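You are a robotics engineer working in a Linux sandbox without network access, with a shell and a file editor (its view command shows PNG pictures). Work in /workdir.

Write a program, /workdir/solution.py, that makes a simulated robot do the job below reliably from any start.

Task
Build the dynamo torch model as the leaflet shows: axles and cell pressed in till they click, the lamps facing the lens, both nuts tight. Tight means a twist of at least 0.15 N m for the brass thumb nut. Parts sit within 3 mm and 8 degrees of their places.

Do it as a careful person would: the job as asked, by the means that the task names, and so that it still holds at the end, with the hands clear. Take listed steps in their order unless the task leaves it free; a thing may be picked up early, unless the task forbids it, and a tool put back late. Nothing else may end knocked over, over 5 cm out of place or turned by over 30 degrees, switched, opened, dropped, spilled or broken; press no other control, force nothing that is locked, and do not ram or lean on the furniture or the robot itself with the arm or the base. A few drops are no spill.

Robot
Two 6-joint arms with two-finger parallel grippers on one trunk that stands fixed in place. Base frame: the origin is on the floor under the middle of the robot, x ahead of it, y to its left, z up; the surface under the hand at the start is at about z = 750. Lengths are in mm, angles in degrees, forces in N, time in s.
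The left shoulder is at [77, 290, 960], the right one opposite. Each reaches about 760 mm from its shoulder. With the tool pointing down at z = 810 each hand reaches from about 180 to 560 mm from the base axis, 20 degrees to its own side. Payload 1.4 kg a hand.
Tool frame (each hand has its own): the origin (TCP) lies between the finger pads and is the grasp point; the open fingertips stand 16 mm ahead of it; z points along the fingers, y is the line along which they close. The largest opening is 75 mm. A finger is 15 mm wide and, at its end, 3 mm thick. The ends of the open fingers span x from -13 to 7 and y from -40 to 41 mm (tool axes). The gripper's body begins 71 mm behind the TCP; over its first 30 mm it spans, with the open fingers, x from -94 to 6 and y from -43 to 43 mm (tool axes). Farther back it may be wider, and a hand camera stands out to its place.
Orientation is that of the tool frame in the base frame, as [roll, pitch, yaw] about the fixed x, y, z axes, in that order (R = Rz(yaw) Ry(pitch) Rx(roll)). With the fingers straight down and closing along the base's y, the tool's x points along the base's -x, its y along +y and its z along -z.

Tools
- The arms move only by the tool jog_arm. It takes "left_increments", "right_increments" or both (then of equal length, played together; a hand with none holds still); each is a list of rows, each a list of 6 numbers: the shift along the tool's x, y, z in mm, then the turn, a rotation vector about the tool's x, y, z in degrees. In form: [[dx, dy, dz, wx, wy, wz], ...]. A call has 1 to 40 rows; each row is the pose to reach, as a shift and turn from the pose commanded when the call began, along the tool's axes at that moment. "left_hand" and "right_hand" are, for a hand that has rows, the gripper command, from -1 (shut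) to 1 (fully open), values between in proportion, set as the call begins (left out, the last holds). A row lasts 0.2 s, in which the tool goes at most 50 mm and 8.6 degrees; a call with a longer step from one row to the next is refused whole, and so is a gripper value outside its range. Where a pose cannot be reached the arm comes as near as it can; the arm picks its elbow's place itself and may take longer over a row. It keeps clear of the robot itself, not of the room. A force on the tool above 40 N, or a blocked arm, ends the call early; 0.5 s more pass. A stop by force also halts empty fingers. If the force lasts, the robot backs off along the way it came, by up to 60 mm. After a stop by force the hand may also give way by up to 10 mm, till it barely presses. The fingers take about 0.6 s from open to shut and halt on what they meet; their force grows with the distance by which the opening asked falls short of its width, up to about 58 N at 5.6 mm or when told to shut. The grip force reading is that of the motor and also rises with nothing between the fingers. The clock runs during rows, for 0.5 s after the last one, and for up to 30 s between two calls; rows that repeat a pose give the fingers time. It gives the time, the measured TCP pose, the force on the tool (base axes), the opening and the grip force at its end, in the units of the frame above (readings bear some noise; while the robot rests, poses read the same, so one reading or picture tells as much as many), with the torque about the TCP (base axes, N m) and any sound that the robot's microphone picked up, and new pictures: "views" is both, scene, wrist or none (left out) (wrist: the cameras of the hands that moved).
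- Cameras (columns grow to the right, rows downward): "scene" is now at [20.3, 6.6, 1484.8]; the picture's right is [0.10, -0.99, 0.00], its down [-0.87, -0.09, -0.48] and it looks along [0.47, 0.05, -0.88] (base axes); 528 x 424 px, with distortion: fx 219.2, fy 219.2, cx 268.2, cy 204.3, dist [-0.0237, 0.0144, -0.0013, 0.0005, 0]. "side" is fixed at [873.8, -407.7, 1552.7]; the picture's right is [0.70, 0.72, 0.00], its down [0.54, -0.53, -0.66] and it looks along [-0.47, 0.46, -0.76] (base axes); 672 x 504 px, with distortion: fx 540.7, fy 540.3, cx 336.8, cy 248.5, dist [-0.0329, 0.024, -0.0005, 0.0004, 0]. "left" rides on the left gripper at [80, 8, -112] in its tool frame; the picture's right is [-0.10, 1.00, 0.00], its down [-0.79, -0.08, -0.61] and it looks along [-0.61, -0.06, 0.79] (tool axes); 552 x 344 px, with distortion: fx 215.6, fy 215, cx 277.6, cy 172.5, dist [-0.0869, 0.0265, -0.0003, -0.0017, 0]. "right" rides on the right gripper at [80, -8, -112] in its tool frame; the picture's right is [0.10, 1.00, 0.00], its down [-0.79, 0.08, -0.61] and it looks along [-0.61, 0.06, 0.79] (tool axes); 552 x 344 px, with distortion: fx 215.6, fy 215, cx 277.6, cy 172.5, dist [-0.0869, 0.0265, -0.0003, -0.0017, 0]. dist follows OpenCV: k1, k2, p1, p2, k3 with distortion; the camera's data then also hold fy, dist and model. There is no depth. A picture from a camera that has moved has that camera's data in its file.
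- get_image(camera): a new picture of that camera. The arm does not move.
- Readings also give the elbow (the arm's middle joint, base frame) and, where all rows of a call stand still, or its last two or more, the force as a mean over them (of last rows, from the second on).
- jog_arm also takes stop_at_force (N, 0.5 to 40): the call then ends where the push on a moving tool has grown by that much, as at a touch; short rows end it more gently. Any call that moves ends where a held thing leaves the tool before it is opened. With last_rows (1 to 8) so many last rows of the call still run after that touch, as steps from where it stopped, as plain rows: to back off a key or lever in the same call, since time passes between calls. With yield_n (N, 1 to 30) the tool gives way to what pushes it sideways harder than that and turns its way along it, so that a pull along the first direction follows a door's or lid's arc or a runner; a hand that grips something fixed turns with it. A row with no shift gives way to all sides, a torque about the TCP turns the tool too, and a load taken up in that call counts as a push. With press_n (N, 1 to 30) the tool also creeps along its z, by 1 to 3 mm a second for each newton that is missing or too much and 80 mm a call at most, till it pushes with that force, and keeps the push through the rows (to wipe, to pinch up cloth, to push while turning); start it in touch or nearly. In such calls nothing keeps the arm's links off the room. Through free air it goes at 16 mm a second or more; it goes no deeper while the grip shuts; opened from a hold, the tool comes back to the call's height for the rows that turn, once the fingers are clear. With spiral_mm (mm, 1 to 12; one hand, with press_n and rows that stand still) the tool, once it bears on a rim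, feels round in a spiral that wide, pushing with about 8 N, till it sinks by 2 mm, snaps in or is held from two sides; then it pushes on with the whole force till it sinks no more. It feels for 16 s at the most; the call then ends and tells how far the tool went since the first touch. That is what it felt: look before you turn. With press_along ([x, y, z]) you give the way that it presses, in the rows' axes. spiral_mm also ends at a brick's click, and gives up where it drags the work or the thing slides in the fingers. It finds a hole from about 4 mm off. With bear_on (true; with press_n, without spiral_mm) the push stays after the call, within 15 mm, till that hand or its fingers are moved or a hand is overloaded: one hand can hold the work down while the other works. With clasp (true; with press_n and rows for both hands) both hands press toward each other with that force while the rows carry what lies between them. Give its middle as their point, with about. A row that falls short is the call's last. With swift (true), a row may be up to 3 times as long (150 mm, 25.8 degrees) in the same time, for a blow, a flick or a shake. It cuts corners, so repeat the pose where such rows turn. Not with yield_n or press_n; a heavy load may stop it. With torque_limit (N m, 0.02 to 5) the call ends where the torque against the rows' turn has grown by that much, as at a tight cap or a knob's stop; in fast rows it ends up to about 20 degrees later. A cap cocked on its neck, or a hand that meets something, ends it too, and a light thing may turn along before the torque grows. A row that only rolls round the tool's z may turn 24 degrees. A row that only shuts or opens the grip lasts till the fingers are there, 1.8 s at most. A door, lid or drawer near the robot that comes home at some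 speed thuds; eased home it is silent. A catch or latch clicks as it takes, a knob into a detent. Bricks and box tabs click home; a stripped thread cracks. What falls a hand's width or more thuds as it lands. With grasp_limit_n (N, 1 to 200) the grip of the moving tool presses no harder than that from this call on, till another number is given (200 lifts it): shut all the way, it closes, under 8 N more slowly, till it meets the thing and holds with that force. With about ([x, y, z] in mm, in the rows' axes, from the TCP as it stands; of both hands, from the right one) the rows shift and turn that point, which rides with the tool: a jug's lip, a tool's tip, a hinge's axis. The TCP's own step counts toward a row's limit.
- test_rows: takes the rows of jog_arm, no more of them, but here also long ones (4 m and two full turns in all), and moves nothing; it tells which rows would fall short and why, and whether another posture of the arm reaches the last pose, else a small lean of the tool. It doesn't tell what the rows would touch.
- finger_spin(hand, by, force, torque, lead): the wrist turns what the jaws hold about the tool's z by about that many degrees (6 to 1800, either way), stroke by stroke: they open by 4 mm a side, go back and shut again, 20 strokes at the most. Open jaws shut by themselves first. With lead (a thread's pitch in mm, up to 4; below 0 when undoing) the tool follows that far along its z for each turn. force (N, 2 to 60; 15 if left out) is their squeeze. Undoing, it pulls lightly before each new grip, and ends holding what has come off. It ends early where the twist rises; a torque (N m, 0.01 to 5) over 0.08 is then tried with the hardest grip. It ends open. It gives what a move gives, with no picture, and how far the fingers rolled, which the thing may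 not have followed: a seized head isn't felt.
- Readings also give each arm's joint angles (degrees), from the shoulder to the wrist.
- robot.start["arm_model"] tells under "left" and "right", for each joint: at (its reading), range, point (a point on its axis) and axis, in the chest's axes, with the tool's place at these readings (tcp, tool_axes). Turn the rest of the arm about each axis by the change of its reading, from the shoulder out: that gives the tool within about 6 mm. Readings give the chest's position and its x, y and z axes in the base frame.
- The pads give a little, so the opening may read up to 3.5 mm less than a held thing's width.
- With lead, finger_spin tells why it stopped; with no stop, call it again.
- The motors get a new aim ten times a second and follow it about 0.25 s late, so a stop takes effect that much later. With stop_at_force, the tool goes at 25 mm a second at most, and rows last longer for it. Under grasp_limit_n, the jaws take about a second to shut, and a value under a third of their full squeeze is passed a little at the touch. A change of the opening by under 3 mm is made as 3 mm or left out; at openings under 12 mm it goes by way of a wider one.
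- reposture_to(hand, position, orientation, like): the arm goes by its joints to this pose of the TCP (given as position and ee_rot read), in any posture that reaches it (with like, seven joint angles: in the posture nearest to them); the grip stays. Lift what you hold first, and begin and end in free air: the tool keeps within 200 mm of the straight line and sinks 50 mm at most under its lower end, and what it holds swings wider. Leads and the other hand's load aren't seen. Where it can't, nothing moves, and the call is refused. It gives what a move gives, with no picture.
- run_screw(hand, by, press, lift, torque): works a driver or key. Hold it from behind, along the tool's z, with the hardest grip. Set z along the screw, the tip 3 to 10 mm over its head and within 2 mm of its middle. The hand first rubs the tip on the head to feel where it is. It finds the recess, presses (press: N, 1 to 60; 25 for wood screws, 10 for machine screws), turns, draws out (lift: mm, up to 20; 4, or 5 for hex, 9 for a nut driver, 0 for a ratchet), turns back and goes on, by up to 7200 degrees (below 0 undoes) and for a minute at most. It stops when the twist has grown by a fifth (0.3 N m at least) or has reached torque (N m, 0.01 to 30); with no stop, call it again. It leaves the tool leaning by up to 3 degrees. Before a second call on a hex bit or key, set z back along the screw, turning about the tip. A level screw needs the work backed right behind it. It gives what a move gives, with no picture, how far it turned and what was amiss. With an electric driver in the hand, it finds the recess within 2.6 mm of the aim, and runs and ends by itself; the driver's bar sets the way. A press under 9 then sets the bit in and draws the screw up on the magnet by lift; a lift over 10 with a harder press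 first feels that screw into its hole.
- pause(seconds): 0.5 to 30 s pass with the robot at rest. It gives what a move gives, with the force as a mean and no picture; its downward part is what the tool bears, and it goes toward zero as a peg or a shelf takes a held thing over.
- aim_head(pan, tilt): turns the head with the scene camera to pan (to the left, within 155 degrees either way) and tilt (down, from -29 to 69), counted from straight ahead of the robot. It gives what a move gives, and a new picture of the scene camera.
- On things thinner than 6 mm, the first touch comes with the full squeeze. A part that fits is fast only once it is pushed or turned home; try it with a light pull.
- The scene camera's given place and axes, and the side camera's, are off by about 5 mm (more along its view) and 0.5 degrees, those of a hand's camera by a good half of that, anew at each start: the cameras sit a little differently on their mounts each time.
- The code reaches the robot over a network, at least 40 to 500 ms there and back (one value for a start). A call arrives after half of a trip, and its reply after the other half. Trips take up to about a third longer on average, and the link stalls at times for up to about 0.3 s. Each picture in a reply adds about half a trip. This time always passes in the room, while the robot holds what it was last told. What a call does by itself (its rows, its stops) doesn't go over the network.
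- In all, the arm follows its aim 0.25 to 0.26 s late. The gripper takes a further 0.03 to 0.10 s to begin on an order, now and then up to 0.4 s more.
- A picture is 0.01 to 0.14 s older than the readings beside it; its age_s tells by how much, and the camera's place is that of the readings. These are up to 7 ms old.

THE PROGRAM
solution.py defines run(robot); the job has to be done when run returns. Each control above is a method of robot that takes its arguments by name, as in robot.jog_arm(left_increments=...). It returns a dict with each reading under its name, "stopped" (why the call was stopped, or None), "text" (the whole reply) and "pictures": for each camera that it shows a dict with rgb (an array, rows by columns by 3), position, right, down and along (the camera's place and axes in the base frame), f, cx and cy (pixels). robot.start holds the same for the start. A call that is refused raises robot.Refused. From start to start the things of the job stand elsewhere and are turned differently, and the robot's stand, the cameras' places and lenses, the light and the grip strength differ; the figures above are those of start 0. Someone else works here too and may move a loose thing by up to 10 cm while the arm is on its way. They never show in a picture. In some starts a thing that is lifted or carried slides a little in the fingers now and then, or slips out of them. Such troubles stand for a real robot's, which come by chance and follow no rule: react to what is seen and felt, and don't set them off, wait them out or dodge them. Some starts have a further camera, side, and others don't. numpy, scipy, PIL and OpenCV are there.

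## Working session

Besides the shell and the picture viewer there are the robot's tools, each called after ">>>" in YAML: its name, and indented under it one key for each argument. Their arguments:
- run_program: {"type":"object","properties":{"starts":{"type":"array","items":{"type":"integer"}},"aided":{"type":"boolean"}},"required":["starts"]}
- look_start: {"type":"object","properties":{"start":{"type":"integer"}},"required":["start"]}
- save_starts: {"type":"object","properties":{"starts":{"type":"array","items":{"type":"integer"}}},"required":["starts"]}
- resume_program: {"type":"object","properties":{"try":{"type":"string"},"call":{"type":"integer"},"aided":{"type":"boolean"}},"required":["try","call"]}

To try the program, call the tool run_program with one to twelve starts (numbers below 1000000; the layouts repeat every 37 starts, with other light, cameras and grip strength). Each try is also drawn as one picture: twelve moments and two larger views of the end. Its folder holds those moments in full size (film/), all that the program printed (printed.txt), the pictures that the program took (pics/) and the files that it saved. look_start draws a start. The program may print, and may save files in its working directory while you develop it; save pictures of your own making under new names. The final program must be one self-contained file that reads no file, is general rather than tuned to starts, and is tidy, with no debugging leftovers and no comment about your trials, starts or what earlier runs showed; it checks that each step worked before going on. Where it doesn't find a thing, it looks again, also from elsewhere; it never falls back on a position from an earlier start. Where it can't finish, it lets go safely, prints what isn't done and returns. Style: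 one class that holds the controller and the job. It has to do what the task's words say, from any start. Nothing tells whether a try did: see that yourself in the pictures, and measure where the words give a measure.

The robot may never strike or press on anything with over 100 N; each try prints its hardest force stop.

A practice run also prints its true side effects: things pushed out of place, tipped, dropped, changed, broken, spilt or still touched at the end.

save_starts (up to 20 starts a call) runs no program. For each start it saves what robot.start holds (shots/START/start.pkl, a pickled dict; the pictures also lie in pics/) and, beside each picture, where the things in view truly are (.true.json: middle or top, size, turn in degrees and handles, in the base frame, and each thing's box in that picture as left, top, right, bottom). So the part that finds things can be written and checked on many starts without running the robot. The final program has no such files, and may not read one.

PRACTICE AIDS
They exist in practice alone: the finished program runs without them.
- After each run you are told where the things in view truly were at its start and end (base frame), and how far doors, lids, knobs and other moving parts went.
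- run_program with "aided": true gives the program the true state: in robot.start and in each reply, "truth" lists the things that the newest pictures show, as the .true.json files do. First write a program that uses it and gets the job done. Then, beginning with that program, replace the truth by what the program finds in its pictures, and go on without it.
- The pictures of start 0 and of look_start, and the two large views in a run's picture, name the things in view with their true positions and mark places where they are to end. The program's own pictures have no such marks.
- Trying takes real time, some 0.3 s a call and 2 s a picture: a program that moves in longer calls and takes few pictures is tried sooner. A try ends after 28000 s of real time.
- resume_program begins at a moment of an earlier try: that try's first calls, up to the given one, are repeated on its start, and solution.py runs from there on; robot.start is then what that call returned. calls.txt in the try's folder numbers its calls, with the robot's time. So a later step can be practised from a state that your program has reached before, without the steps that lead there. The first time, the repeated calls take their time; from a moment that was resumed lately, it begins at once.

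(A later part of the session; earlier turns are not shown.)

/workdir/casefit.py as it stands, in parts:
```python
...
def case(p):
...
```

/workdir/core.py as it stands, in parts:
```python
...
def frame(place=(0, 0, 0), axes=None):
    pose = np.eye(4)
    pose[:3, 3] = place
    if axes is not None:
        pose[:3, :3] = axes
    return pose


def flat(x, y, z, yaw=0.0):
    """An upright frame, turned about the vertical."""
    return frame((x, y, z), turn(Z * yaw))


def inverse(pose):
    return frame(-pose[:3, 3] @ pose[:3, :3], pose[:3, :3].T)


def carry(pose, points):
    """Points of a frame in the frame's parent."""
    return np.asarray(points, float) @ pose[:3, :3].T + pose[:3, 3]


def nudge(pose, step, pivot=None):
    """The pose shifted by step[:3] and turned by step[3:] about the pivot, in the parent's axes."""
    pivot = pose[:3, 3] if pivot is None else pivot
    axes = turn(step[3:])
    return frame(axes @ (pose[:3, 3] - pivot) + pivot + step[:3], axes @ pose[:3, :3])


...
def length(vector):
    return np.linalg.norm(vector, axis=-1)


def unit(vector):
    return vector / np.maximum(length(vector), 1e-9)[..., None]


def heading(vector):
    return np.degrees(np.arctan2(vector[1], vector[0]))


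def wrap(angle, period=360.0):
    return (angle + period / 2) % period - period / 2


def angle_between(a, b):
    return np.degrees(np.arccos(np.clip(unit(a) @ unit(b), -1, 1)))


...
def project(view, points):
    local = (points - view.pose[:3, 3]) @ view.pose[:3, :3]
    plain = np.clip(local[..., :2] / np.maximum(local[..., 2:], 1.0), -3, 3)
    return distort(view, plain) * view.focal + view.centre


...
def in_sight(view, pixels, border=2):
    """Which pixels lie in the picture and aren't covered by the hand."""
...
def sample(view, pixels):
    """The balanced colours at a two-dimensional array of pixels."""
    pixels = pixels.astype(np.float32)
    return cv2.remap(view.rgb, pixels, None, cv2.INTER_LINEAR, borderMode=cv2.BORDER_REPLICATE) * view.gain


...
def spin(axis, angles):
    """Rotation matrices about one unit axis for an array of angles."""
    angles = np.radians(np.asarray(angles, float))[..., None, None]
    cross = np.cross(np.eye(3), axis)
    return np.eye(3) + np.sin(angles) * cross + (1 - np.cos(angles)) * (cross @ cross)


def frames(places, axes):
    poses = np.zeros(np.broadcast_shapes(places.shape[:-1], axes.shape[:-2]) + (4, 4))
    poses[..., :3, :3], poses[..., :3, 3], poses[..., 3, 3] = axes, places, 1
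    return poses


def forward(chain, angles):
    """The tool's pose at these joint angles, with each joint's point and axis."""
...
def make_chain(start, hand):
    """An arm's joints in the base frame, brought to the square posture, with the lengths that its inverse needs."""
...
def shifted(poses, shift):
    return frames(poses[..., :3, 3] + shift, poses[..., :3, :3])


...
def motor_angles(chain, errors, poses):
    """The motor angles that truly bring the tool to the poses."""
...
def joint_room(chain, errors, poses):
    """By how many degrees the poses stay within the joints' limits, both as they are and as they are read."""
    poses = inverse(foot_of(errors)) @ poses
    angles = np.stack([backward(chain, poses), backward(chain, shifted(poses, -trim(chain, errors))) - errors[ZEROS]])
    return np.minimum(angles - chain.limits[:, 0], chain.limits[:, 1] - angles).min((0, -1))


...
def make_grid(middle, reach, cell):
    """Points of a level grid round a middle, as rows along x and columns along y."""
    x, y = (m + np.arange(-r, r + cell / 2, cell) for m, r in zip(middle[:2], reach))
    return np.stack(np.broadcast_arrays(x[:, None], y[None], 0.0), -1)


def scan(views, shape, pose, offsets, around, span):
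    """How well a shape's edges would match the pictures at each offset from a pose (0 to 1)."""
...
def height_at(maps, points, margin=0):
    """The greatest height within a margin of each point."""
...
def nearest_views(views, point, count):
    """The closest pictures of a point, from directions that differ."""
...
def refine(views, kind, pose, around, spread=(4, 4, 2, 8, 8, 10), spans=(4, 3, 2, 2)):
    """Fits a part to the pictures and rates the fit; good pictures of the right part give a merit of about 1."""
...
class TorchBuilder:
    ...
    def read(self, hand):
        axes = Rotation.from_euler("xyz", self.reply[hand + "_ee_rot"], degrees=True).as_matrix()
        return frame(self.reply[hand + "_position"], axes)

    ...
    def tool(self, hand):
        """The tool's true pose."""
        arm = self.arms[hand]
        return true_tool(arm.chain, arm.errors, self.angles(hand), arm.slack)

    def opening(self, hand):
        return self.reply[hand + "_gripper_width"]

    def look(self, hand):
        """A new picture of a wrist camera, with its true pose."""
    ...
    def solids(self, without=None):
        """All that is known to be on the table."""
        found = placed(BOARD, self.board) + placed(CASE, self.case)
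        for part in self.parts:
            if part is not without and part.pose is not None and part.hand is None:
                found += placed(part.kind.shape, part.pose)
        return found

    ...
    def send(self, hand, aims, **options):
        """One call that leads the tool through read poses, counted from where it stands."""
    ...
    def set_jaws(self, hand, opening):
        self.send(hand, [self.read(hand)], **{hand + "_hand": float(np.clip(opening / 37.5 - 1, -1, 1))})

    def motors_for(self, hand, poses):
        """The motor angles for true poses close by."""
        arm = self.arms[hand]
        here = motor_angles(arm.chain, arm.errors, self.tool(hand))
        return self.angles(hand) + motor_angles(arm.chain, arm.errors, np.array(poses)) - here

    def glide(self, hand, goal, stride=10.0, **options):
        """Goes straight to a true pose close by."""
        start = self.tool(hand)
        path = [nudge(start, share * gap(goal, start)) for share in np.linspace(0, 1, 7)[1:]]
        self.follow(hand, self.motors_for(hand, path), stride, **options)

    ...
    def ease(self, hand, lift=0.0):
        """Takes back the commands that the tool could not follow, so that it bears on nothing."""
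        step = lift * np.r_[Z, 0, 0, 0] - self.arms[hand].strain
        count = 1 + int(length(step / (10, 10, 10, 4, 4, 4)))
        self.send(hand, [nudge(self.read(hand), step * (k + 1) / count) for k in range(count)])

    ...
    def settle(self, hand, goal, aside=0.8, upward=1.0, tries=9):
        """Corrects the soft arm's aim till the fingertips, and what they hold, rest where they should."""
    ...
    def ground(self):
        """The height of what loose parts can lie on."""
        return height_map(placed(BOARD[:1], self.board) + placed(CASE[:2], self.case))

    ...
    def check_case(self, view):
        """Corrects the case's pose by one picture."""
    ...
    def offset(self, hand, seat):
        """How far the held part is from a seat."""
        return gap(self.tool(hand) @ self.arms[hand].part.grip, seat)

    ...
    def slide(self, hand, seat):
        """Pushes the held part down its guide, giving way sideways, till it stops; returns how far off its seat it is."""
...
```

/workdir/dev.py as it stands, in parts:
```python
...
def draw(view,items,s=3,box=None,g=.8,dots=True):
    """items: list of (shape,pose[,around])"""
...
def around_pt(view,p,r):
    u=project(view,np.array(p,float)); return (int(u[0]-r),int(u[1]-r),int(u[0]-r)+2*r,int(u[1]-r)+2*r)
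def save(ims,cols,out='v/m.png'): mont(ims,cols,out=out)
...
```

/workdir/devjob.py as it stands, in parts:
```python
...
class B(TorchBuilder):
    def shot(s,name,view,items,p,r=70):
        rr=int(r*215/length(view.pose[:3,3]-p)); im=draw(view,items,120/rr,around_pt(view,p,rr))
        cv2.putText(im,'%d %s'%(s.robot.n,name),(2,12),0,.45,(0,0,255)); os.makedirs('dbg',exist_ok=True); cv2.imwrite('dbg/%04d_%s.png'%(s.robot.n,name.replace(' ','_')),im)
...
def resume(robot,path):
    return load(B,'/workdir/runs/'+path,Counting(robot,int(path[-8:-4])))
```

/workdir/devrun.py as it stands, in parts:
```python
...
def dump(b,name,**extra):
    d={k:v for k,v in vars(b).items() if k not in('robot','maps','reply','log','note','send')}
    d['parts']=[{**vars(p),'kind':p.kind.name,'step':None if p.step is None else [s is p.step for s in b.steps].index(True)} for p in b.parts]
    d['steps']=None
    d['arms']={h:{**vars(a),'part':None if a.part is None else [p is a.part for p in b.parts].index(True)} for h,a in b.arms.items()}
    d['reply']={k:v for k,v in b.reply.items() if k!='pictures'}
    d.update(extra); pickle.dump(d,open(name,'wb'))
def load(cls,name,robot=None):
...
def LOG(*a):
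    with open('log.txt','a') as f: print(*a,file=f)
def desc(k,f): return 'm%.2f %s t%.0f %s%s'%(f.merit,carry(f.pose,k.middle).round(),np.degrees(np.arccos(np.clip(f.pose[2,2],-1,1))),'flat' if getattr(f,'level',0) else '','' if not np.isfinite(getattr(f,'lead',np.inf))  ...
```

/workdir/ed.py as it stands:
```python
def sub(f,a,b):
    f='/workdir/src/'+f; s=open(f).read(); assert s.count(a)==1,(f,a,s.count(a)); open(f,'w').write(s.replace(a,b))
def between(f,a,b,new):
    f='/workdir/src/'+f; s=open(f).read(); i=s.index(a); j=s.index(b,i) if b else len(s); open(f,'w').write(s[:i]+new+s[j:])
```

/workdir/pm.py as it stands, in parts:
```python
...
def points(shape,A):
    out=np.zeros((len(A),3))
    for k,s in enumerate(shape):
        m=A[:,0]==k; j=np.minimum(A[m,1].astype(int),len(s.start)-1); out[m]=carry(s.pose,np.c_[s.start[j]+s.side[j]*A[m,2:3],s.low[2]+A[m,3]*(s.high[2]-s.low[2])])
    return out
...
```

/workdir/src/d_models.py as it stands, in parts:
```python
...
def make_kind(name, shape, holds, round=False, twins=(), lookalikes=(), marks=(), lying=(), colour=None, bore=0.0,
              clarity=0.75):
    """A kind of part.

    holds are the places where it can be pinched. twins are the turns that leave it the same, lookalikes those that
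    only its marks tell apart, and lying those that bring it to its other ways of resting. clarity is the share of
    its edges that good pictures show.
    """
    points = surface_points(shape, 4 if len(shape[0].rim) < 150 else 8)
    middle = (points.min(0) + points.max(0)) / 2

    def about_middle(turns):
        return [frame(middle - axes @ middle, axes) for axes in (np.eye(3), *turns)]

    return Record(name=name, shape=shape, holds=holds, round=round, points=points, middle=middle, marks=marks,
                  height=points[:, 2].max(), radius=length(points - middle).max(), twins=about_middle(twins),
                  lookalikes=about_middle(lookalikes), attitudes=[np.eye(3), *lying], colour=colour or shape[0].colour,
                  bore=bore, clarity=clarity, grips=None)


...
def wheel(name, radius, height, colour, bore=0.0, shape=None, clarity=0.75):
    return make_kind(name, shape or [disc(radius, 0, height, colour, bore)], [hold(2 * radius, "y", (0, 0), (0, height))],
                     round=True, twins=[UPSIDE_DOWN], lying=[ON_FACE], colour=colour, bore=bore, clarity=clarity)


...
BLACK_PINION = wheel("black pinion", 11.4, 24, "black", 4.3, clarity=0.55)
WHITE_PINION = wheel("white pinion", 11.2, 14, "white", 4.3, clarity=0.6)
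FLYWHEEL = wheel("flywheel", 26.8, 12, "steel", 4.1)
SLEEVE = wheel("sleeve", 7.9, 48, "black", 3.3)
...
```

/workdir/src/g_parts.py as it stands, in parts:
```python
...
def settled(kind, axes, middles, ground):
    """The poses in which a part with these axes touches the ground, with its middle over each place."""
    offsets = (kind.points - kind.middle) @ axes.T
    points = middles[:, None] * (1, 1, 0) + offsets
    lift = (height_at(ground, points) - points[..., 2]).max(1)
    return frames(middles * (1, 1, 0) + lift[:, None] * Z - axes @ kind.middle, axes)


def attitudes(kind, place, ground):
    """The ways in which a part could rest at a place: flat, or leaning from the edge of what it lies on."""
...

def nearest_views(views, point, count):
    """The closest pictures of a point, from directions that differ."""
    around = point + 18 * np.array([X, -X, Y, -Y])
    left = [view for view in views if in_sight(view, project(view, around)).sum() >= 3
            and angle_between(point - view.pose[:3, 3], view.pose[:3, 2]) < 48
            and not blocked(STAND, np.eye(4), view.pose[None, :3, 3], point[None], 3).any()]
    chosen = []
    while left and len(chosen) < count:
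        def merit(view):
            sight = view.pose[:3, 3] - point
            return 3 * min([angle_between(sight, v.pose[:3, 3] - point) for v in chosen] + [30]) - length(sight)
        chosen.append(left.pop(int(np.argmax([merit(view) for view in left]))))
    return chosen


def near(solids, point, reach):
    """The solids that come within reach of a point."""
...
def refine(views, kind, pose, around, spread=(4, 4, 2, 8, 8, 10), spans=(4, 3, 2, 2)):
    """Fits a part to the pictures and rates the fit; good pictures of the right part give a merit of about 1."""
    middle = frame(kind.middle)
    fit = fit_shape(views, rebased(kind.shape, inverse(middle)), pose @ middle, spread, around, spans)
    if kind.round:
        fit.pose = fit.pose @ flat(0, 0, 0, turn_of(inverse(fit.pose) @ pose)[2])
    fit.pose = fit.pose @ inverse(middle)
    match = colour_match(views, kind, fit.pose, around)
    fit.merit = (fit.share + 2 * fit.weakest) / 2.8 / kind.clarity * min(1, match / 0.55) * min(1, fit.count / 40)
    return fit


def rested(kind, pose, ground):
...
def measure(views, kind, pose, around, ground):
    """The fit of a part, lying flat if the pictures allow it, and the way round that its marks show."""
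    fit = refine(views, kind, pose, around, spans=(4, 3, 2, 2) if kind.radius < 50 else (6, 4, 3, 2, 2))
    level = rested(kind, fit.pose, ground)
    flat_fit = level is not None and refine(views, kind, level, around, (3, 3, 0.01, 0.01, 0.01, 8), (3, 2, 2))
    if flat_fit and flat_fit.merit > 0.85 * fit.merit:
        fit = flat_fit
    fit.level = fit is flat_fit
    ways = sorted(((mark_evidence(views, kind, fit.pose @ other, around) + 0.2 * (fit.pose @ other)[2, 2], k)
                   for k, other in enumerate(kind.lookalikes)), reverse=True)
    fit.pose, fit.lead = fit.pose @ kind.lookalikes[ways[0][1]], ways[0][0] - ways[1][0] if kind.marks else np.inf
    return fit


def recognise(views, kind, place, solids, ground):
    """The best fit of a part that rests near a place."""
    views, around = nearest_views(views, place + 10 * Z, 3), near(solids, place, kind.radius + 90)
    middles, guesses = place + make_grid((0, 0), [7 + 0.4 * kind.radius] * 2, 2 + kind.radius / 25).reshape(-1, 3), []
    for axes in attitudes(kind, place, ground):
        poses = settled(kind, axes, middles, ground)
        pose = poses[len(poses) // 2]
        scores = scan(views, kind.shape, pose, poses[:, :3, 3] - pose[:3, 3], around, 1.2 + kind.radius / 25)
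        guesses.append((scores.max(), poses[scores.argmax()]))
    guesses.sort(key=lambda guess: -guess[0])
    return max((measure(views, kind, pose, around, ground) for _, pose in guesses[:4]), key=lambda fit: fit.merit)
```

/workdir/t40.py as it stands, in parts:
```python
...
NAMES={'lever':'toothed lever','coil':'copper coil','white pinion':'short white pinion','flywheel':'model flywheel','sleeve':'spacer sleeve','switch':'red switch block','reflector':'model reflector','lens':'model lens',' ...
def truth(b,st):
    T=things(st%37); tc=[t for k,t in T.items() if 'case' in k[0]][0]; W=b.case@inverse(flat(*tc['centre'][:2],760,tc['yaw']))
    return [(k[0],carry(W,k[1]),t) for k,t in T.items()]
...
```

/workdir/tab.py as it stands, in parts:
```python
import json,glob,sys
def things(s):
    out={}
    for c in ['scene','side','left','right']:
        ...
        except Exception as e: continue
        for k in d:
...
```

View /workdir/v/m.png

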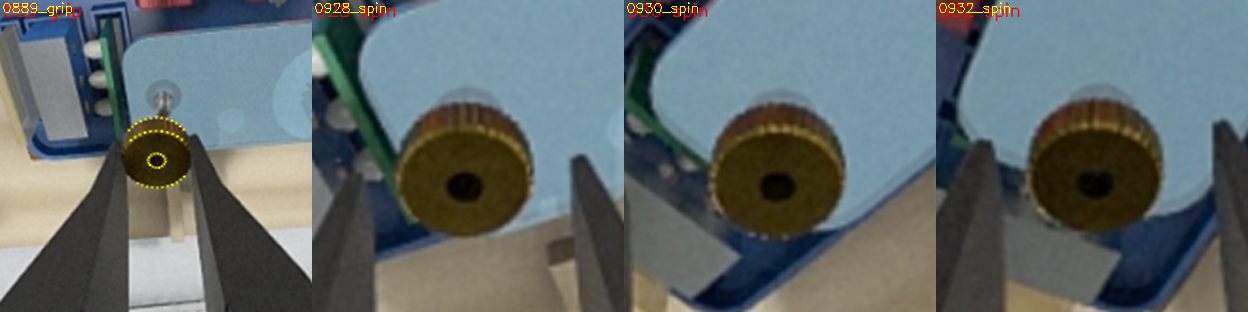

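```bash
cd /workdir && cat > t58.py <<'E'
from t40 import *
for s in range(37):
    st=pickle.load(open(f'shots/{s}/start.pkl','rb')); T=things(s); tc=[t for k,t in T.items() if 'case' in k[0]][0]; case=flat(*tc['centre'][:2],760,tc['yaw'])
    line='%2d'%s
    for stud in STUDS:
        p=carry(case,(*stud,FLOOR+53+23+5)); best=[]
        for h in HANDS:
            ch=make_chain(st,h); yaws=np.arange(-180,180,5.)+heading(p-ch.points[0])
            P=frames(p,spin(Z,yaws)@DOWN); ok=joint_room(ch,USUAL_ERRORS,P)>3
            runs=[len(r)*5 for r in ''.join('x' if o else ' ' for o in ok).split()]
            best.append((max(runs+[0]),length((p-ch.points[0])[:2])))
        line+='   '+' '.join('%3d(r%3d)'%b for b in best)
    print(line+('  <<<' if 0 else ''))
E
python t58.py
```

```text
 0   245(r414)   0(r663)    55(r487)   5(r525)
 1   245(r308)   0(r650)   245(r376)  50(r490)
 2   245(r308)   0(r695)   245(r349)   0(r530)
 3   245(r316)   0(r607)   245(r407) 240(r453)
 4   245(r426)   0(r624)    15(r516)  45(r495)
 5   245(r415)   0(r700)    95(r468)   0(r555)
 6   240(r446) 245(r325)   245(r302)  75(r477)
 7   245(r332)   0(r564)   240(r441) 245(r417)
 8   245(r414)   0(r663)    55(r487)   5(r525)
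 9   245(r332)   0(r564)   240(r441) 245(r417)
10   245(r308)   0(r651)   245(r376)  50(r490)
11   245(r404)   0(r684)   245(r410)  30(r506)
12   245(r327)   0(r663)   245(r421)   0(r535)
13   245(r349)   0(r667)   245(r409)  20(r511)
14   245(r365)   0(r633)   240(r446)  55(r488)
15   245(r316)   0(r607)   245(r407) 240(r453)
16   245(r358)   0(r718)   245(r394)   0(r561)
17   245(r365)   0(r634)   240(r446)  55(r488)
18   245(r365)   0(r634)   240(r446)  55(r488)
19   245(r379)   0(r593)    70(r477) 240(r455)
20   245(r408)   0(r703)   235(r461)   0(r558)
21   245(r263)   0(r608)   245(r346) 240(r437)
22   245(r426)   0(r625)    15(r516)  45(r496)
23   245(r408)   0(r703)   235(r461)   0(r558)
24   245(r365)   0(r634)   240(r446)  55(r488)
25   245(r305)   0(r650)   245(r373)  50(r489)
26   245(r316)   0(r607)   245(r407) 240(r452)
27   245(r365)   0(r634)   240(r446)  55(r488)
28   245(r398)   0(r554)    20(r512) 245(r426)
29   245(r308)   0(r650)   245(r376)  50(r490)
30   245(r308)   0(r695)   245(r349)   0(r530)
31    60(r484) 245(r369)   245(r374)  15(r519)
32   245(r378)   0(r593)    70(r477) 240(r455)
33   245(r308)   0(r695)   245(r349)   0(r530)
34   245(r385)  15(r516)    55(r487) 245(r360)
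35   245(r321)   0(r592)    90(r469)  25(r508)
36   245(r338)   0(r651)   245(r392)  60(r484)
```

```bash
cd /workdir && cat > solution.py <<'E'
import os; os.environ['OPENBLAS_NUM_THREADS']='1'
exec(open('/workdir/devjob.py').read())
def run(robot):
    b=resume(robot,'040_start2/s0926.pkl'); st=b.steps[18]; h=b.hand; arm=b.arms[h]; part=arm.part; seat=b.seat
    b.slide(h,seat); b.ease(h,-2.5)
    z=b.offset(h,seat)[2]
    yaws=np.arange(-180,181,5.)
    def poses(z,Y): return np.array([nudge(shifted(seat,z*Z),y*np.r_[0,0,0,0,0,1.])@inverse(part.grip) for y in Y])
    ok=joint_room(arm.chain,arm.errors,poses(z,yaws))>6; LOG(yaws[ok].min(),yaws[ok].max())
    hi,lo=yaws[ok].max(),yaws[ok].min(); now=0
    def swing(z,a,c,**o):
        P=poses(z,np.linspace(a,c,2+int(abs(c-a)/6)))[1:]
        P=forward(arm.chain,motor_angles(arm.chain,arm.errors,P))[0]
        for rows in np.array_split(P,1+len(P)//40): 
            b.send(h,list(rows),**o)
            if b.reply['stopped']: break
    total=0
    for k in range(24):
        swing(z,now,lo,torque_limit=0.25); total+=wrap(now-b.offset(h,seat)[5]-180)+180
        LOG(k,'turned',round(total),b.offset(h,seat),b.reply[h+'_ft_torque'],b.reply[h+'_wrist_force'],b.opening(h),'t',b.reply['t'])
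        stop=b.reply['stopped']
        b.set_jaws(h,36); now=b.offset(h,seat)[5]
        if k%3==0 or stop:
            v=b.look(h); v.solids=[]; b.check_case(v); f=refine([v],NUT,b.case@st.seat@frame((0,0,z)),b.solids(),(.01,.01,4,.01,.01,.01)); z=f.pose[2,3]-(b.case@st.seat)[2,3]
            LOG('   nut height %.2f m%.2f'%(z,f.merit)); b.shot('nut',v,[(NUT.shape,f.pose)],seat[:3,3]+10*Z,30)
        if stop: dump(b,'s%04d.pkl'%b.robot.n,seat=seat,hand=h); break
        swing(z,now,hi); now=hi
        LOG('   back',b.offset(h,seat)); b.settle(h,poses(z,[hi])[0],1.2,1.5,3)
        b.set_jaws(h,0)
E
```

```text
(no output)
```

>>> resume_program:
  try: "040_start2"
  call: 926
  aided: true

```text
start 2: the program ran to its end; ended at 1443 s after 55 calls; force stops 0; side effects: none; picture: runs/041_start2/film.png
truly, at the start (base frame, mm): torch model case middle [355.0, 195.0, 805.0], turned -90.0 degrees; toothed lever middle [254.0, 465.0, 765.0], turned -153.0 degrees; black pinion middle [367.0, 535.0, 772.0], turned -90.0 degrees; copper coil middle [392.0, 410.0, 766.0], turned -90.0 degrees; model flywheel middle [522.0, 382.0, 766.0], turned 148.0 degrees; short white pinion middle [226.0, 234.0, 767.0], turned 179.0 degrees; yellow gear middle [467.0, 515.0, 769.0], turned -90.0 degrees; red switch block middle [237.0, 84.0, 770.0], turned 71.0 degrees; lamp board middle [251.0, -16.0, 780.0], turned -123.0 degrees; model reflector middle [391.0, -77.0, 778.0], turned 160.0 degrees; model lens middle [337.0, -145.0, 780.0], turned -90.0 degrees; spacer sleeve middle [339.0, -59.0, 784.0], turned 63.0 degrees; spacer sleeve middle [452.0, -75.0, 784.0], turned -94.0 degrees; clear cover middle [492.0, 195.0, 776.0], turned -90.0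 degrees; steel axle middle [487.0, -20.0, 787.0], turned -90.0 degrees; steel axle middle [487.0, -75.0, 787.0], turned -90.0 degrees
truly, at the end (base frame, mm): torch model case middle [355.0, 195.0, 805.0], turned -90.0 degrees; toothed lever middle [332.0, 233.0, 791.0], turned -91.0 degrees; copper coil middle [387.0, 213.0, 792.0], turned 134.0 degrees; model flywheel middle [387.0, 213.0, 803.0], turned 42.0 degrees; short white pinion middle [387.0, 214.0, 816.0], turned 48.0 degrees; yellow gear middle [373.0, 265.0, 819.0], turned -151.0 degrees; red switch block middle [332.0, 137.0, 796.0], turned 90.0 degrees; lamp board middle [368.0, 106.0, 806.0], turned -91.0 degrees; model reflector middle [367.0, 84.0, 804.0], turned -90.0 degrees; model lens middle [367.0, 62.0, 806.0], turned -91.0 degrees; spacer sleeve middle [367.0, 323.0, 810.0], turned -59.0 degrees; spacer sleeve middle [368.0, 133.0, 810.0], turned -157.0 degrees; clear cover middle [368.0, 228.0, 836.0], turned -90.0 degrees; steel axle middle [331.0, 181.0, 805.0], turned 1.0 degrees; storage cell middle [395.0, 165.0, 800.0], turned -39.0 degrees; brass thumb nut middle [367.0, 133.0, 846.0], turned -84.0 degrees
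```

```bash
cd /workdir && cat runs/041_start2/log.txt
```

```text
    slid [ 0.1 -0.9  4.2 -0.1 -0.1 -0.2] [-0.9, 1.5, 4.4] [ 0.3  0.7 -8.7  0.4 -0.  -0.1]
-145.0 85.0
0 turned 144 [   0.22    0.54    4.76    0.26    0.06 -144.25] [0.02, 0.1, 0.09] [0.2, -0.3, 3.4] 23.2 t 1264.1
   nut height 5.14 m0.85
   back [-0.22  0.3   0.74  0.39  0.24 84.86]
1 turned 374 [   0.42    0.62    5.11    0.34    0.03 -145.05] [0.25, 0.22, 0.07] [2.0, -1.1, 0.1] 23.8 t 1285.0
   back [ 0.92 -1.68  6.42 -0.15 -0.14 84.65]
2 turned 604 [  -0.47    0.24    4.38   -0.55   -0.12 -144.5 ] [0.04, 0.12, 0.01] [1.0, -0.3, -0.2] 23.5 t 1304.7
   back [ 0.4   0.13  6.06 -0.4  -0.36 84.74]
3 turned 833 [  -0.9     0.29    5.37   -0.41   -0.05 -144.21] [-0.03, -0.11, 0.01] [0.1, -0.7, -0.5] 23.2 t 1323.7
   #950 case 0.60 [ 0.47  0.68  0.14 -0.17 -0.05  0.11]
   nut height 3.60 m1.05
   back [ 1.57 -0.46  4.01 -0.35 -0.25 84.24]
4 turned 1063 [  -0.94    0.45    2.69   -0.47    0.05 -144.5 ] [-0.24, -0.19, 0.0] [-0.3, 0.9, 0.3] 23.8 t 1343.7
   back [ 2.13 -0.34  4.81 -0.47 -0.44 84.83]
5 turned 1292 [  -1.04   -0.2     3.63   -0.01    0.13 -144.03] [-0.21, -0.2, 0.01] [-0.2, 0.4, 1.4] 23.2 t 1363.5
   back [ 1.09  0.29  2.59  0.03  0.14 84.16]
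6 turned 1521 [  -0.66    0.18    3.68   -0.24    0.3  -144.31] [-0.25, -0.13, 0.04] [0.0, 1.2, -0.1] 23.5 t 1383.2
   nut height 1.12 m1.05
   back [ 0.17 -0.65  1.7  -0.03 -0.11 84.15]
7 turned 1750 [  -0.69    0.65    1.05   -0.31   -0.04 -144.61] [0.14, 0.2, -0.02] [1.1, -1.3, 1.4] 23.8 t 1402.5
   back [ 1.5  -0.39  0.96 -0.25 -0.5  84.42]
8 turned 1980 [  -0.23    0.64    1.71   -0.14   -0.11 -144.52] [-0.09, 0.0, -0.01] [-0.7, 0.0, 1.3] 23.2 t 1422.2
   back [ 0.85  1.96  0.96  0.23 -0.06 85.15]
   #979 jog_arm t1441 {'torque_limit': 0.25} | stopped in row 34 (left hand): the torque grew by the amount asked; the commanded pose is now the measured one
9 turned 2170 [  -1.11   -1.1     0.21   -0.66   -0.25 -105.51] [-0.01, 0.0, -0.07] [-0.2, 0.9, 0.1] 23.5 t 1441.3
   nut height -0.65 m1.07
```

```bash
cd /workdir
ls runs/041_start2/*.pkl; cat > solution.py <<'E'
import os; os.environ['OPENBLAS_NUM_THREADS']='1'
exec(open('/workdir/devjob.py').read())
def run(robot):
    b=resume(robot,'041_start2/s0981.pkl'); st=b.steps[18]; h=b.hand; arm=b.arms[h]; part=arm.part; seat=b.seat
    def pose(y): return nudge(seat,y*np.r_[0,0,0,0,0,1.])@inverse(part.grip)
    b.glide(h,pose(-20)); b.settle(h,pose(-20)); b.set_jaws(h,0)
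    for k in range(30):
        t=b.tool(h); P=[nudge(t,np.r_[0,0,0,0,0,-1.5],seat[:3,3])]*3
        b.send(h,forward(arm.chain,b.motors_for(h,P))[0])
        b.reply={**b.reply}
        LOG(k,b.offset(h,seat),'strain',arm.strain[5].round(1),b.reply[h+'_ft_torque'],b.reply[h+'_wrist_force'])
        if k%5==4: v=b.look(h); LOG([(t['name'],t['centre'],t['yaw']) for t in b.reply.get('truth',[]) if 'nut' in t['name'] or 'case' in t['name']])
    LOG(b.robot.pause(seconds=1)['text'])
E
```

```text
runs/041_start2/s0981.pkl
```

>>> resume_program:
  try: "041_start2"
  call: 981
  aided: true

```text
start 2: the program ran to its end; ended at 1488 s after 40 calls; force stops 0; side effects: model nut0 is still touched; picture: runs/042_start2/film.png
truly, at the start (base frame, mm): torch model case middle [355.0, 195.0, 805.0], turned -90.0 degrees; toothed lever middle [254.0, 465.0, 765.0], turned -153.0 degrees; black pinion middle [367.0, 535.0, 772.0], turned -90.0 degrees; copper coil middle [392.0, 410.0, 766.0], turned -90.0 degrees; model flywheel middle [522.0, 382.0, 766.0], turned 148.0 degrees; short white pinion middle [226.0, 234.0, 767.0], turned 179.0 degrees; yellow gear middle [467.0, 515.0, 769.0], turned -90.0 degrees; red switch block middle [237.0, 84.0, 770.0], turned 71.0 degrees; lamp board middle [251.0, -16.0, 780.0], turned -123.0 degrees; model reflector middle [391.0, -77.0, 778.0], turned 160.0 degrees; model lens middle [337.0, -145.0, 780.0], turned -90.0 degrees; spacer sleeve middle [339.0, -59.0, 784.0], turned 63.0 degrees; spacer sleeve middle [452.0, -75.0, 784.0], turned -94.0 degrees; clear cover middle [492.0, 195.0, 776.0], turned -90.0 degrees; steel axle middle [487.0, -20.0, 787.0], turned -90.0 degrees; steel axle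 middle [487.0, -75.0, 787.0], turned -90.0 degrees
truly, at the end (base frame, mm): torch model case middle [355.0, 195.0, 805.0], turned -90.0 degrees; toothed lever middle [332.0, 233.0, 791.0], turned -91.0 degrees; copper coil middle [387.0, 213.0, 792.0], turned 134.0 degrees; model flywheel middle [388.0, 213.0, 803.0], turned 42.0 degrees; short white pinion middle [387.0, 214.0, 816.0], turned 48.0 degrees; yellow gear middle [373.0, 265.0, 819.0], turned -151.0 degrees; red switch block middle [332.0, 137.0, 796.0], turned 90.0 degrees; lamp board middle [368.0, 107.0, 806.0], turned -91.0 degrees; model reflector middle [367.0, 84.0, 804.0], turned -90.0 degrees; model lens middle [367.0, 62.0, 806.0], turned -91.0 degrees; spacer sleeve middle [368.0, 324.0, 810.0], turned -59.0 degrees; spacer sleeve middle [368.0, 133.0, 810.0], turned -157.0 degrees; clear cover middle [368.0, 228.0, 836.0], turned -90.0 degrees; steel axle middle [331.0, 181.0, 805.0], turned 1.0 degrees; storage cell middle [395.0, 165.0, 800.0], turned -39.0 degrees; brass thumb nut middle [367.0, 133.0, 846.0], turned -103.0 degrees
```

```bash
cd /workdir && cat runs/042_start2/log.txt
```

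```text
0 [ -0.61   0.07  -0.11  -0.14   0.28 -20.07] strain -1.3 [0.09, 0.0, 0.09] [-1.1, -1.1, 0.7]
1 [ -0.38  -0.16  -0.07  -0.2    0.09 -20.52] strain -2.3 [0.17, -0.1, 0.17] [-0.4, -0.5, 1.0]
2 [ -0.7   -0.39  -0.05  -0.15   0.26 -21.82] strain -2.5 [0.18, -0.1, 0.16] [-0.4, -0.7, -0.2]
3 [ -0.63  -0.32  -0.03  -0.25   0.06 -22.82] strain -3.0 [0.17, -0.07, 0.22] [0.0, -1.8, -0.1]
4 [ -1.06  -0.32  -0.1   -0.31   0.26 -24.31] strain -3.0 [0.19, -0.12, 0.27] [-2.6, -0.9, -0.3]
[('torch model case', [355.0, 195.0, 805.0], -90.0), ('brass thumb nut', [367.0, 133.0, 846.0], -88.0)]
5 [ -0.77  -0.44  -0.08  -0.23   0.11 -25.91] strain -2.9 [0.11, -0.07, 0.3] [0.1, -1.9, -0.8]
6 [ -0.76  -0.55  -0.01  -0.31   0.11 -27.11] strain -3.2 [0.13, -0.04, 0.31] [-0.5, -1.6, -0.6]
7 [ -0.72  -0.51  -0.04  -0.28   0.08 -28.21] strain -3.6 [0.11, -0.09, 0.29] [0.2, -1.8, -0.9]
8 [ -0.68  -0.57  -0.09  -0.28   0.05 -29.71] strain -3.6 [0.17, -0.06, 0.3] [-0.4, -2.8, 0.8]
9 [ -0.92  -0.44  -0.09  -0.46   0.16 -31.2 ] strain -3.6 [0.05, -0.08, 0.35] [-1.4, -0.7, -0.3]
[('torch model case', [355.0, 195.0, 805.0], -90.0), ('brass thumb nut', [367.0, 133.0, 846.0], -94.0)]
10 [ -0.51  -0.56  -0.22  -0.55   0.16 -32.5 ] strain -3.8 [0.18, -0.15, 0.36] [-0.3, -2.1, -0.3]
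11 [ -0.47  -0.63  -0.18  -0.58   0.12 -34.4 ] strain -3.4 [0.08, -0.03, 0.3] [-0.8, -1.1, 0.5]
12 [ -0.63  -0.62  -0.23  -0.46   0.15 -36.09] strain -3.2 [0.08, 0.01, 0.25] [-1.1, -1.5, 0.6]
13 [ -0.39  -0.7   -0.19  -0.47   0.11 -37.79] strain -3.0 [-0.07, 0.02, 0.3] [-0.4, -1.6, 0.2]
14 [ -0.08  -0.73  -0.23  -0.58   0.1  -39.29] strain -3.0 [0.1, -0.07, 0.25] [-0.7, -2.2, 0.3]
[('torch model case', [355.0, 195.0, 805.0], -90.0), ('brass thumb nut', [367.0, 133.0, 846.0], -96.0)]
15 [ -0.13  -0.82  -0.38  -0.45   0.12 -40.88] strain -2.9 [0.03, -0.05, 0.24] [-0.5, -0.8, 0.4]
16 [ -0.08  -0.83  -0.38  -0.51  -0.03 -42.78] strain -2.5 [0.06, -0.05, 0.17] [-1.0, -0.9, 0.8]
17 [ -0.12  -0.61  -0.28  -0.55   0.15 -44.38] strain -2.4 [-0.06, 0.05, 0.22] [-0.1, -1.0, 1.4]
18 [ -0.19  -0.31  -0.33  -0.42   0.24 -46.48] strain -1.8 [0.05, -0.08, 0.1] [-1.0, -1.0, 1.6]
19 [ -0.22  -0.28  -0.36  -0.61   0.26 -47.77] strain -2.0 [0.13, -0.06, 0.14] [-0.3, -1.4, 0.4]
[('torch model case', [355.0, 195.0, 805.0], -90.0), ('brass thumb nut', [367.0, 133.0, 846.0], -96.0)]
20 [ -0.27  -0.37  -0.34  -0.62   0.12 -48.87] strain -2.4 [0.1, -0.07, 0.16] [0.1, -1.1, 0.4]
21 [ -0.41  -0.56  -0.3   -0.48   0.11 -50.27] strain -2.5 [0.01, 0.02, 0.2] [-0.7, -1.2, 0.5]
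22 [ -0.63  -0.36  -0.22  -0.51   0.19 -51.47] strain -2.8 [0.12, -0.16, 0.27] [-1.2, -0.3, 0.5]
23 [ -0.35  -0.68  -0.08  -0.38   0.1  -52.37] strain -3.4 [0.03, 0.01, 0.3] [0.5, -0.1, -0.3]
24 [ -0.73  -0.29  -0.17  -0.57  -0.11 -53.77] strain -3.5 [0.09, -0.23, 0.3] [-1.8, -1.4, -0.3]
[('torch model case', [355.0, 195.0, 805.0], -90.0), ('brass thumb nut', [367.0, 133.0, 846.0], -97.0)]
25 [ -0.8   -0.28  -0.15  -0.64   0.1  -54.76] strain -4.0 [0.09, -0.27, 0.4] [-1.1, -1.6, 0.0]
26 [ -0.44  -0.48  -0.02  -0.5    0.08 -56.17] strain -4.1 [0.02, -0.13, 0.41] [-1.2, -1.4, 0.7]
27 [ -0.46  -0.57  -0.06  -0.53   0.15 -57.46] strain -4.3 [0.08, -0.25, 0.46] [-1.2, -0.5, 1.1]
28 [ -0.45  -0.48   0.01  -0.43   0.27 -58.77] strain -4.5 [-0.02, -0.16, 0.46] [-1.9, -1.1, 0.1]
29 [ -0.7   -0.51   0.01  -0.5    0.1  -60.46] strain -4.3 [0.06, -0.28, 0.47] [-0.5, -1.5, 0.8]
[('torch model case', [355.0, 195.0, 805.0], -90.0), ('brass thumb nut', [367.0, 133.0, 846.0], -102.0)]
t: 1488.0
left_position: [364.3, 123.5, 866.8]
left_ee_rot: [177.3, 3.0, 119.5]
left_wrist_force: [-0.8, -2.4, -0.4]
left_mean force: [-1.25, -0.65, -0.07]
left_ft_torque: [0.05, -0.29, 0.37]
left_gripper_width: 23.2
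left_grasp_force: 53.7
left_joint angles: [33.8, 26.4, 0.0, 97.7, 52.0, 91.0, -26.7]
left_elbow: [173.9, 223.0, 1196.0]
right_position: [286.7, -505.4, 998.8]
right_ee_rot: [180.0, 0.5, 143.7]
right_wrist_force: [1.1, 0.3, 0.6]
right_mean force: [-0.08, -0.11, -0.01]
right_ft_torque: [-0.01, 0.0, -0.02]
right_gripper_width: 58.0
right_grasp_force: 0.1
right_joint angles: [-41.5, 16.9, 0.0, 80.7, 81.9, 90.0, -5.2]
right_elbow: [133.0, -364.0, 1212.9]
chest position: [0.1, -0.0, 960.0]
chest axes: [[1.0, 0.0, 0.0001], [0.0, 1.0, 0.0], [-0.0001, 0.0, 1.0]]
head pan, tilt: [10.1, 62.1]
```

```bash
cd /workdir
cat > t59.py <<'E'
from t40 import *
ims=[]
for run in ['020_start2','016_start0','016_start6','016_start8','016_start31','016_start1','016_start3','016_start9','016_start25','016_start32']:
    b=load(B,f'runs/{run}/state.pkl'); st=int(run.split('start')[1]); p=[q for n,q,t in truth(b,st) if n=='black pinion'][0]
    for v in nearest_views(b.views,p,3): ims.append(draw(v,[],4,around_pt(v,p,19),g=.6))
save(ims,9)
E
python t59.py
```

```text
(no output)
```

View /workdir/v/m.png

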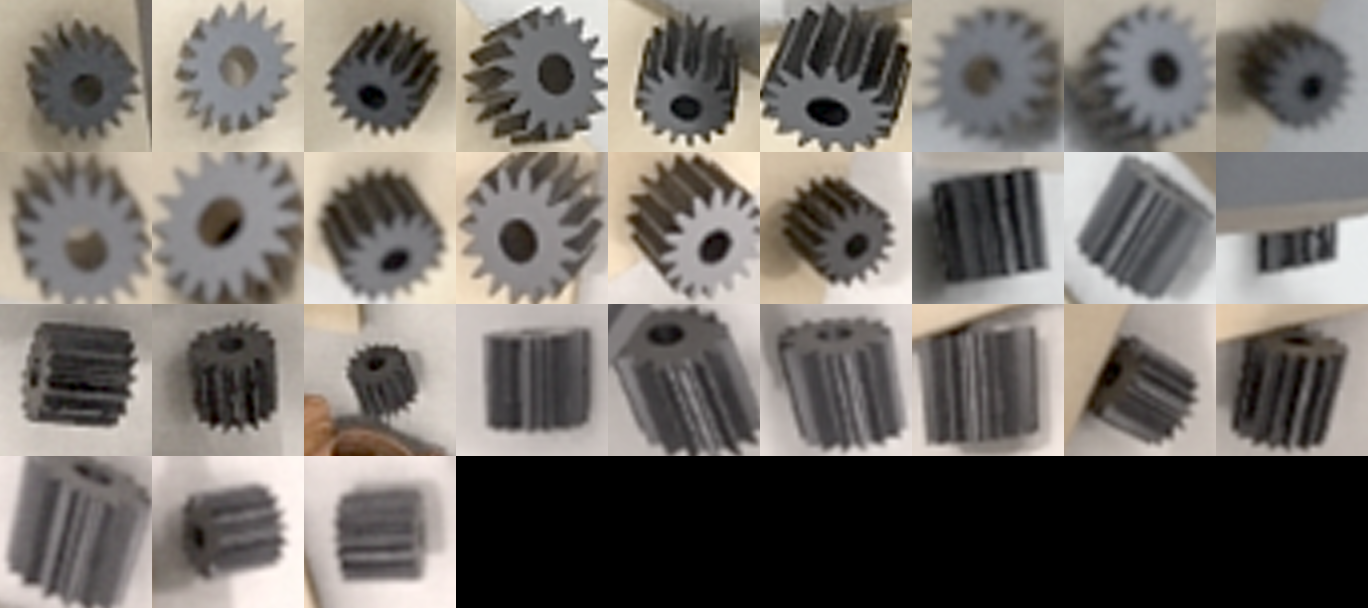

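```bash
cd /workdir && python - <<'E'
from ed import *
sub('g_parts.py','def nearest_views(','''def tooth_match(views, kind, pose):
    """How clearly the pictures show a pinion's smooth face and the teeth along its axis (-1 to 1)."""
    ring, radius = np.c_[arc(1, 0, 355, 72), np.zeros(72)], kind.holds[0].width / 2
    rings = np.array([r * ring + share * kind.height * Z for r, share in ((7, 0), (7, 1), (radius, 0.3), (radius, 0.7))])
    rough, smooth = 0.3, 0.3
    for view in views:
        pixels, eye = project(view, carry(pose, rings)), unit(carry(inverse(pose), view.pose[:3, 3]) - kind.middle)
        light = np.log(sample(view, pixels).sum(-1) + 45)
        round_about, side = np.abs(light - np.roll(light, 2, 1)), (ring @ eye > 0.3) & in_sight(view, pixels[2:]).all(0)
        rough += round_about[2:, side].sum() / 2
        smooth += np.abs(light[2] - light[3])[side].sum()
        if abs(eye[2]) > 0.4 and in_sight(view, pixels[:2]).all():
            face = round_about[int(eye[2] > 0)]
            rough, smooth = rough + 0.04 * len(face) * abs(eye[2]), smooth + face.sum() * abs(eye[2])
    return (rough - smooth) / (rough + smooth)


def nearest_views(''')
E
cat > t60.py <<'E'
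from t40 import *
for run in ['020_start2','016_start0','016_start6','016_start8','016_start31','016_start1','016_start3','016_start9','016_start25','016_start32','016_start16','016_start29']:
    b=load(B,f'runs/{run}/state.pkl'); st=int(run.split('start')[1]); g=b.ground()
    for kind in (BLACK_PINION,WHITE_PINION):
        p,t=[(q,t) for n,q,t in truth(b,st) if n==NAMES.get(kind.name,kind.name)][0]
        place=np.r_[p[:2],height_at(g,p)]; views=nearest_views(b.views,p,3); around=near(b.solids(),place,100)
        middles=place+make_grid((0,0),[10,10],2).reshape(-1,3); G=[]
        for axes in attitudes(kind,place,g):
            poses=settled(kind,axes,middles,g); pose=poses[len(poses)//2]
            sc=scan(views,kind.shape,pose,poses[:,:3,3]-pose[:3,3],around,1.7); G.append((sc.max(),poses[sc.argmax()]))
        G.sort(key=lambda x:-x[0]); out=[]
        for k,(s,pose) in enumerate(G):
            if k<3 or (abs(pose[2,2])>.99) or (abs(pose[2,2])<.01 and not any(o[0]>80 for o in out)):
                f=measure(views,kind,pose,around,g); out.append((angle_between(f.pose[:3,2],Z),k,f.merit,tooth_match(views,kind,f.pose),heading(f.pose[:,2])))
        print(st,kind.name[:5],'tilt',t['tilt'],'|',' | '.join('t%.0f #%d m%.2f x%.2f h%.0f'%o for o in out))
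E
python t60.py
```

```text
2 black tilt 0 | t90 #0 m0.91 x-0.42 h42 | t0 #1 m0.86 x0.34 h-40 | t90 #2 m0.92 x-0.20 h169
2 white tilt 0 | t0 #0 m0.64 x0.50 h-180 | t90 #1 m0.35 x-0.49 h120 | t90 #2 m0.35 x-0.46 h65
0 black tilt 0 | t0 #0 m0.92 x0.30 h-66 | t90 #1 m0.85 x-0.46 h138 | t0 #2 m0.88 x0.31 h-7
0 white tilt 0 | t0 #0 m0.94 x0.14 h-63 | t90 #1 m0.62 x-0.43 h109 | t90 #2 m0.46 x-0.53 h60
6 black tilt 0 | t90 #0 m0.72 x-0.20 h167 | t90 #1 m0.61 x-0.29 h87 | t0 #2 m0.72 x0.18 h39
6 white tilt 29 | t96 #0 m0.42 x-0.43 h74 | t84 #1 m0.34 x-0.42 h70 | t94 #2 m0.55 x-0.46 h108 | t8 #6 m0.20 x-0.36 h78
8 black tilt 0 | t90 #0 m0.64 x-0.32 h42 | t90 #1 m0.48 x-0.15 h62 | t0 #2 m0.70 x0.36 h-153
8 white tilt 0 | t14 #0 m0.83 x-0.07 h172 | t90 #1 m0.38 x-0.39 h37 | t90 #2 m0.30 x-0.52 h165
31 black tilt 0 | t0 #0 m0.77 x0.35 h137 | t90 #1 m0.75 x-0.39 h53 | t0 #2 m0.81 x0.40 h16
31 white tilt 90 | t0 #0 m0.66 x-0.32 h59 | t90 #1 m0.58 x-0.25 h-13 | t90 #2 m0.73 x-0.31 h73
1 black tilt 90 | t90 #0 m0.85 x-0.29 h7 | t90 #1 m0.87 x-0.23 h6 | t90 #2 m0.65 x-0.28 h23 | t0 #3 m0.61 x-0.50 h64
1 white tilt 0 | t8 #0 m0.85 x0.20 h-121 | t90 #1 m0.34 x-0.40 h154 | t90 #2 m0.33 x-0.29 h174
3 black tilt 90 | t90 #0 m0.91 x-0.24 h38 | t88 #1 m0.95 x-0.23 h102 | t90 #2 m0.85 x-0.13 h6 | t0 #9 m0.79 x-0.48 h-86
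3 white tilt 0 | t0 #0 m0.65 x0.17 h-54 | t90 #1 m0.40 x-0.43 h148 | t90 #2 m0.36 x-0.36 h60
9 black tilt 90 | t85 #0 m0.74 x-0.49 h6 | t90 #1 m0.70 x-0.21 h119 | t83 #2 m0.88 x0.54 h98 | t0 #5 m0.62 x-0.50 h5
9 white tilt 32 | t86 #0 m0.79 x-0.20 h80 | t99 #1 m0.67 x-0.41 h160 | t94 #2 m0.61 x-0.49 h143 | t10 #5 m0.67 x-0.28 h-56
25 black tilt 90 | t90 #0 m0.99 x0.38 h81 | t90 #1 m0.79 x-0.41 h167 | t90 #2 m0.98 x0.32 h81 | t0 #7 m0.68 x-0.65 h-124
25 white tilt 0 | t0 #0 m0.84 x0.05 h47 | t85 #1 m0.58 x-0.35 h95 | t89 #2 m0.52 x-0.24 h10
32 black tilt 90 | t90 #0 m0.72 x-0.39 h177 | t90 #1 m0.64 x-0.34 h9 | t90 #2 m0.77 x-0.02 h79 | t0 #9 m0.63 x-0.48 h-157
32 white tilt 90 | t97 #0 m0.68 x0.07 h4 | t90 #1 m0.51 x-0.29 h72 | t0 #2 m0.66 x-0.26 h-118
16 black tilt 90 | t90 #0 m0.64 x-0.26 h27 | t96 #1 m1.04 x0.23 h10 | t0 #2 m0.63 x-0.51 h99
16 white tilt 0 | t0 #0 m0.96 x-0.07 h15 | t0 #1 m0.95 x-0.07 h7 | t90 #2 m0.59 x-0.32 h60
29 black tilt 90 | t90 #0 m0.85 x0.52 h86 | t90 #1 m0.84 x-0.42 h-4 | t90 #2 m0.86 x-0.46 h177 | t0 #11 m0.66 x-0.60 h26
29 white tilt 0 | t11 #0 m0.80 x0.02 h177 | t90 #1 m0.44 x-0.23 h168 | t90 #2 m0.44 x-0.36 h136
```

```bash
cd /workdir && python - <<'E'
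from ed import *
sub('g_parts.py','''    fit.merit = (fit.share + 2 * fit.weakest) / 2.8 / kind.clarity * min(1, match / 0.55) * min(1, fit.count / 40)
''','''    fit.merit = (fit.share + 2 * fit.weakest) / 2.8 / kind.clarity * min(1, match / 0.55) * min(1, fit.count / 40)
    if kind in PINIONS:
        fit.merit *= min(0.9 + 0.9 * tooth_match(views, kind, fit.pose), 1.15)
''')
sub('g_parts.py','''        guesses.append((scores.max(), poses[scores.argmax()]))
''','''        pose = poses[scores.argmax()]
        guesses.append((scores.max() + (0.4 * tooth_match(views, kind, pose) if kind in PINIONS else 0), pose))
''')
sub('g_parts.py','''fit.pose @ kind.lookalikes[ways[0][1]], ways[0][0] - ways[1][0] if kind.marks else np.inf''','''fit.pose @ kind.lookalikes[ways[0][1]], ways[0][0] - ways[1][0] if kind.marks else np.inf''')
sub('d_models.py','FLYWHEEL = wheel(','PINIONS = (BLACK_PINION, WHITE_PINION)\nFLYWHEEL = wheel(')
sub('g_parts.py','    if kind in PINIONS:\n        fit.merit','    if kind.toothed:\n        fit.merit')
sub('g_parts.py','if kind in PINIONS else 0','if kind.toothed else 0')
sub('d_models.py','PINIONS = (BLACK_PINION, WHITE_PINION)\n','')
sub('d_models.py','bore=bore, clarity=clarity, grips=None)','bore=bore, clarity=clarity, toothed="pinion" in name, grips=None)')
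E
cat > t60.py <<'E'
from t40 import *
ims=[]
for run in ['020_start2','016_start0','016_start6','016_start8','016_start31','016_start1','016_start3','016_start9','016_start25','016_start32','016_start16','016_start29']:
    b=load(B,f'runs/{run}/state.pkl'); st=int(run.split('start')[1]); g=b.ground(); line=str(st)
    for kind in (BLACK_PINION,WHITE_PINION):
        p,t=[(q,t) for n,q,t in truth(b,st) if n==NAMES.get(kind.name,kind.name)][0]
        place=np.r_[p[:2]+(3,-2),height_at(g,p)]; f=recognise(b.views,kind,place,b.solids(),g); views=nearest_views(b.views,p,3)
        line+='  | %s true t%d: %s x%.2f e%.1f'%(kind.name[:5],t['tilt'],desc(kind,f),tooth_match(views,kind,f.pose),length(carry(f.pose,kind.middle)-p))
        if t['tilt']>5:
            for v in views[:2]: ims.append(draw(v,[(kind.shape,f.pose)],4,around_pt(v,p,21),g=.6))
    print(line)
save(ims,8)
E
python t60.py
```

```text
2  | black true t0: m0.99 [375. 538. 772.] t0 flat x0.35 e1.3  | white true t0: m0.74 [233. 236. 767.] t0 flat x0.51 e0.9
0  | black true t0: m1.06 [422. 472. 772.] t0 flat x0.30 e1.5  | white true t0: m0.92 [512. 285. 767.] t0 flat x0.11 e0.3
6  | black true t0: m0.95 [274. 414. 770.] t5  x0.32 e2.0  | white true t29: m0.57 [180. 247. 763.] t39  x0.01 e1.7
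8  | black true t0: m0.92 [374. 461. 773.] t7  x0.39 e1.7  | white true t0: m0.67 [309. 272. 767.] t0 flat x0.13 e1.4
31  | black true t0: m1.08 [409. 414. 773.] t7  x0.31 e2.8  | white true t90: m0.48 [655. 351. 761.] t90 flat x-0.22 e6.4
1  | black true t90: m0.62 [176. 495. 761.] t90 flat x-0.27 e3.8  | white true t0: m0.76 [392. 441. 767.] t13  x0.13 e2.4
3  | black true t90: m0.83 [568. 487. 761.] t90 flat x-0.00 e1.4  | white true t0: m0.63 [215. 241. 767.] t0 flat x0.22 e0.9
9  | black true t90: m1.04 [436. 459. 763.] t84  x0.55 e3.8  | white true t32: m0.77 [179. 213. 762.] t31  x0.13 e1.7
25  | black true t90: m1.15 [290. 546. 761.] t90 flat x0.38 e1.1  | white true t0: m0.80 [546. 434. 757.] t0 flat x0.05 e2.3
32  | black true t90: m0.87 [468. 458. 761.] t90 flat x0.33 e2.7  | white true t90: m0.67 [231.  59. 760.] t91  x0.07 e2.8
16  | black true t90: m1.18 [216. 521. 761.] t91  x0.29 e2.9  | white true t0: m0.79 [585. 348. 767.] t0 flat x-0.07 e1.0
29  | black true t90: m0.97 [397. 541. 761.] t90 flat x0.52 e2.6  | white true t0: m0.67 [227. 141. 767.] t0 flat x0.16 e0.9
```

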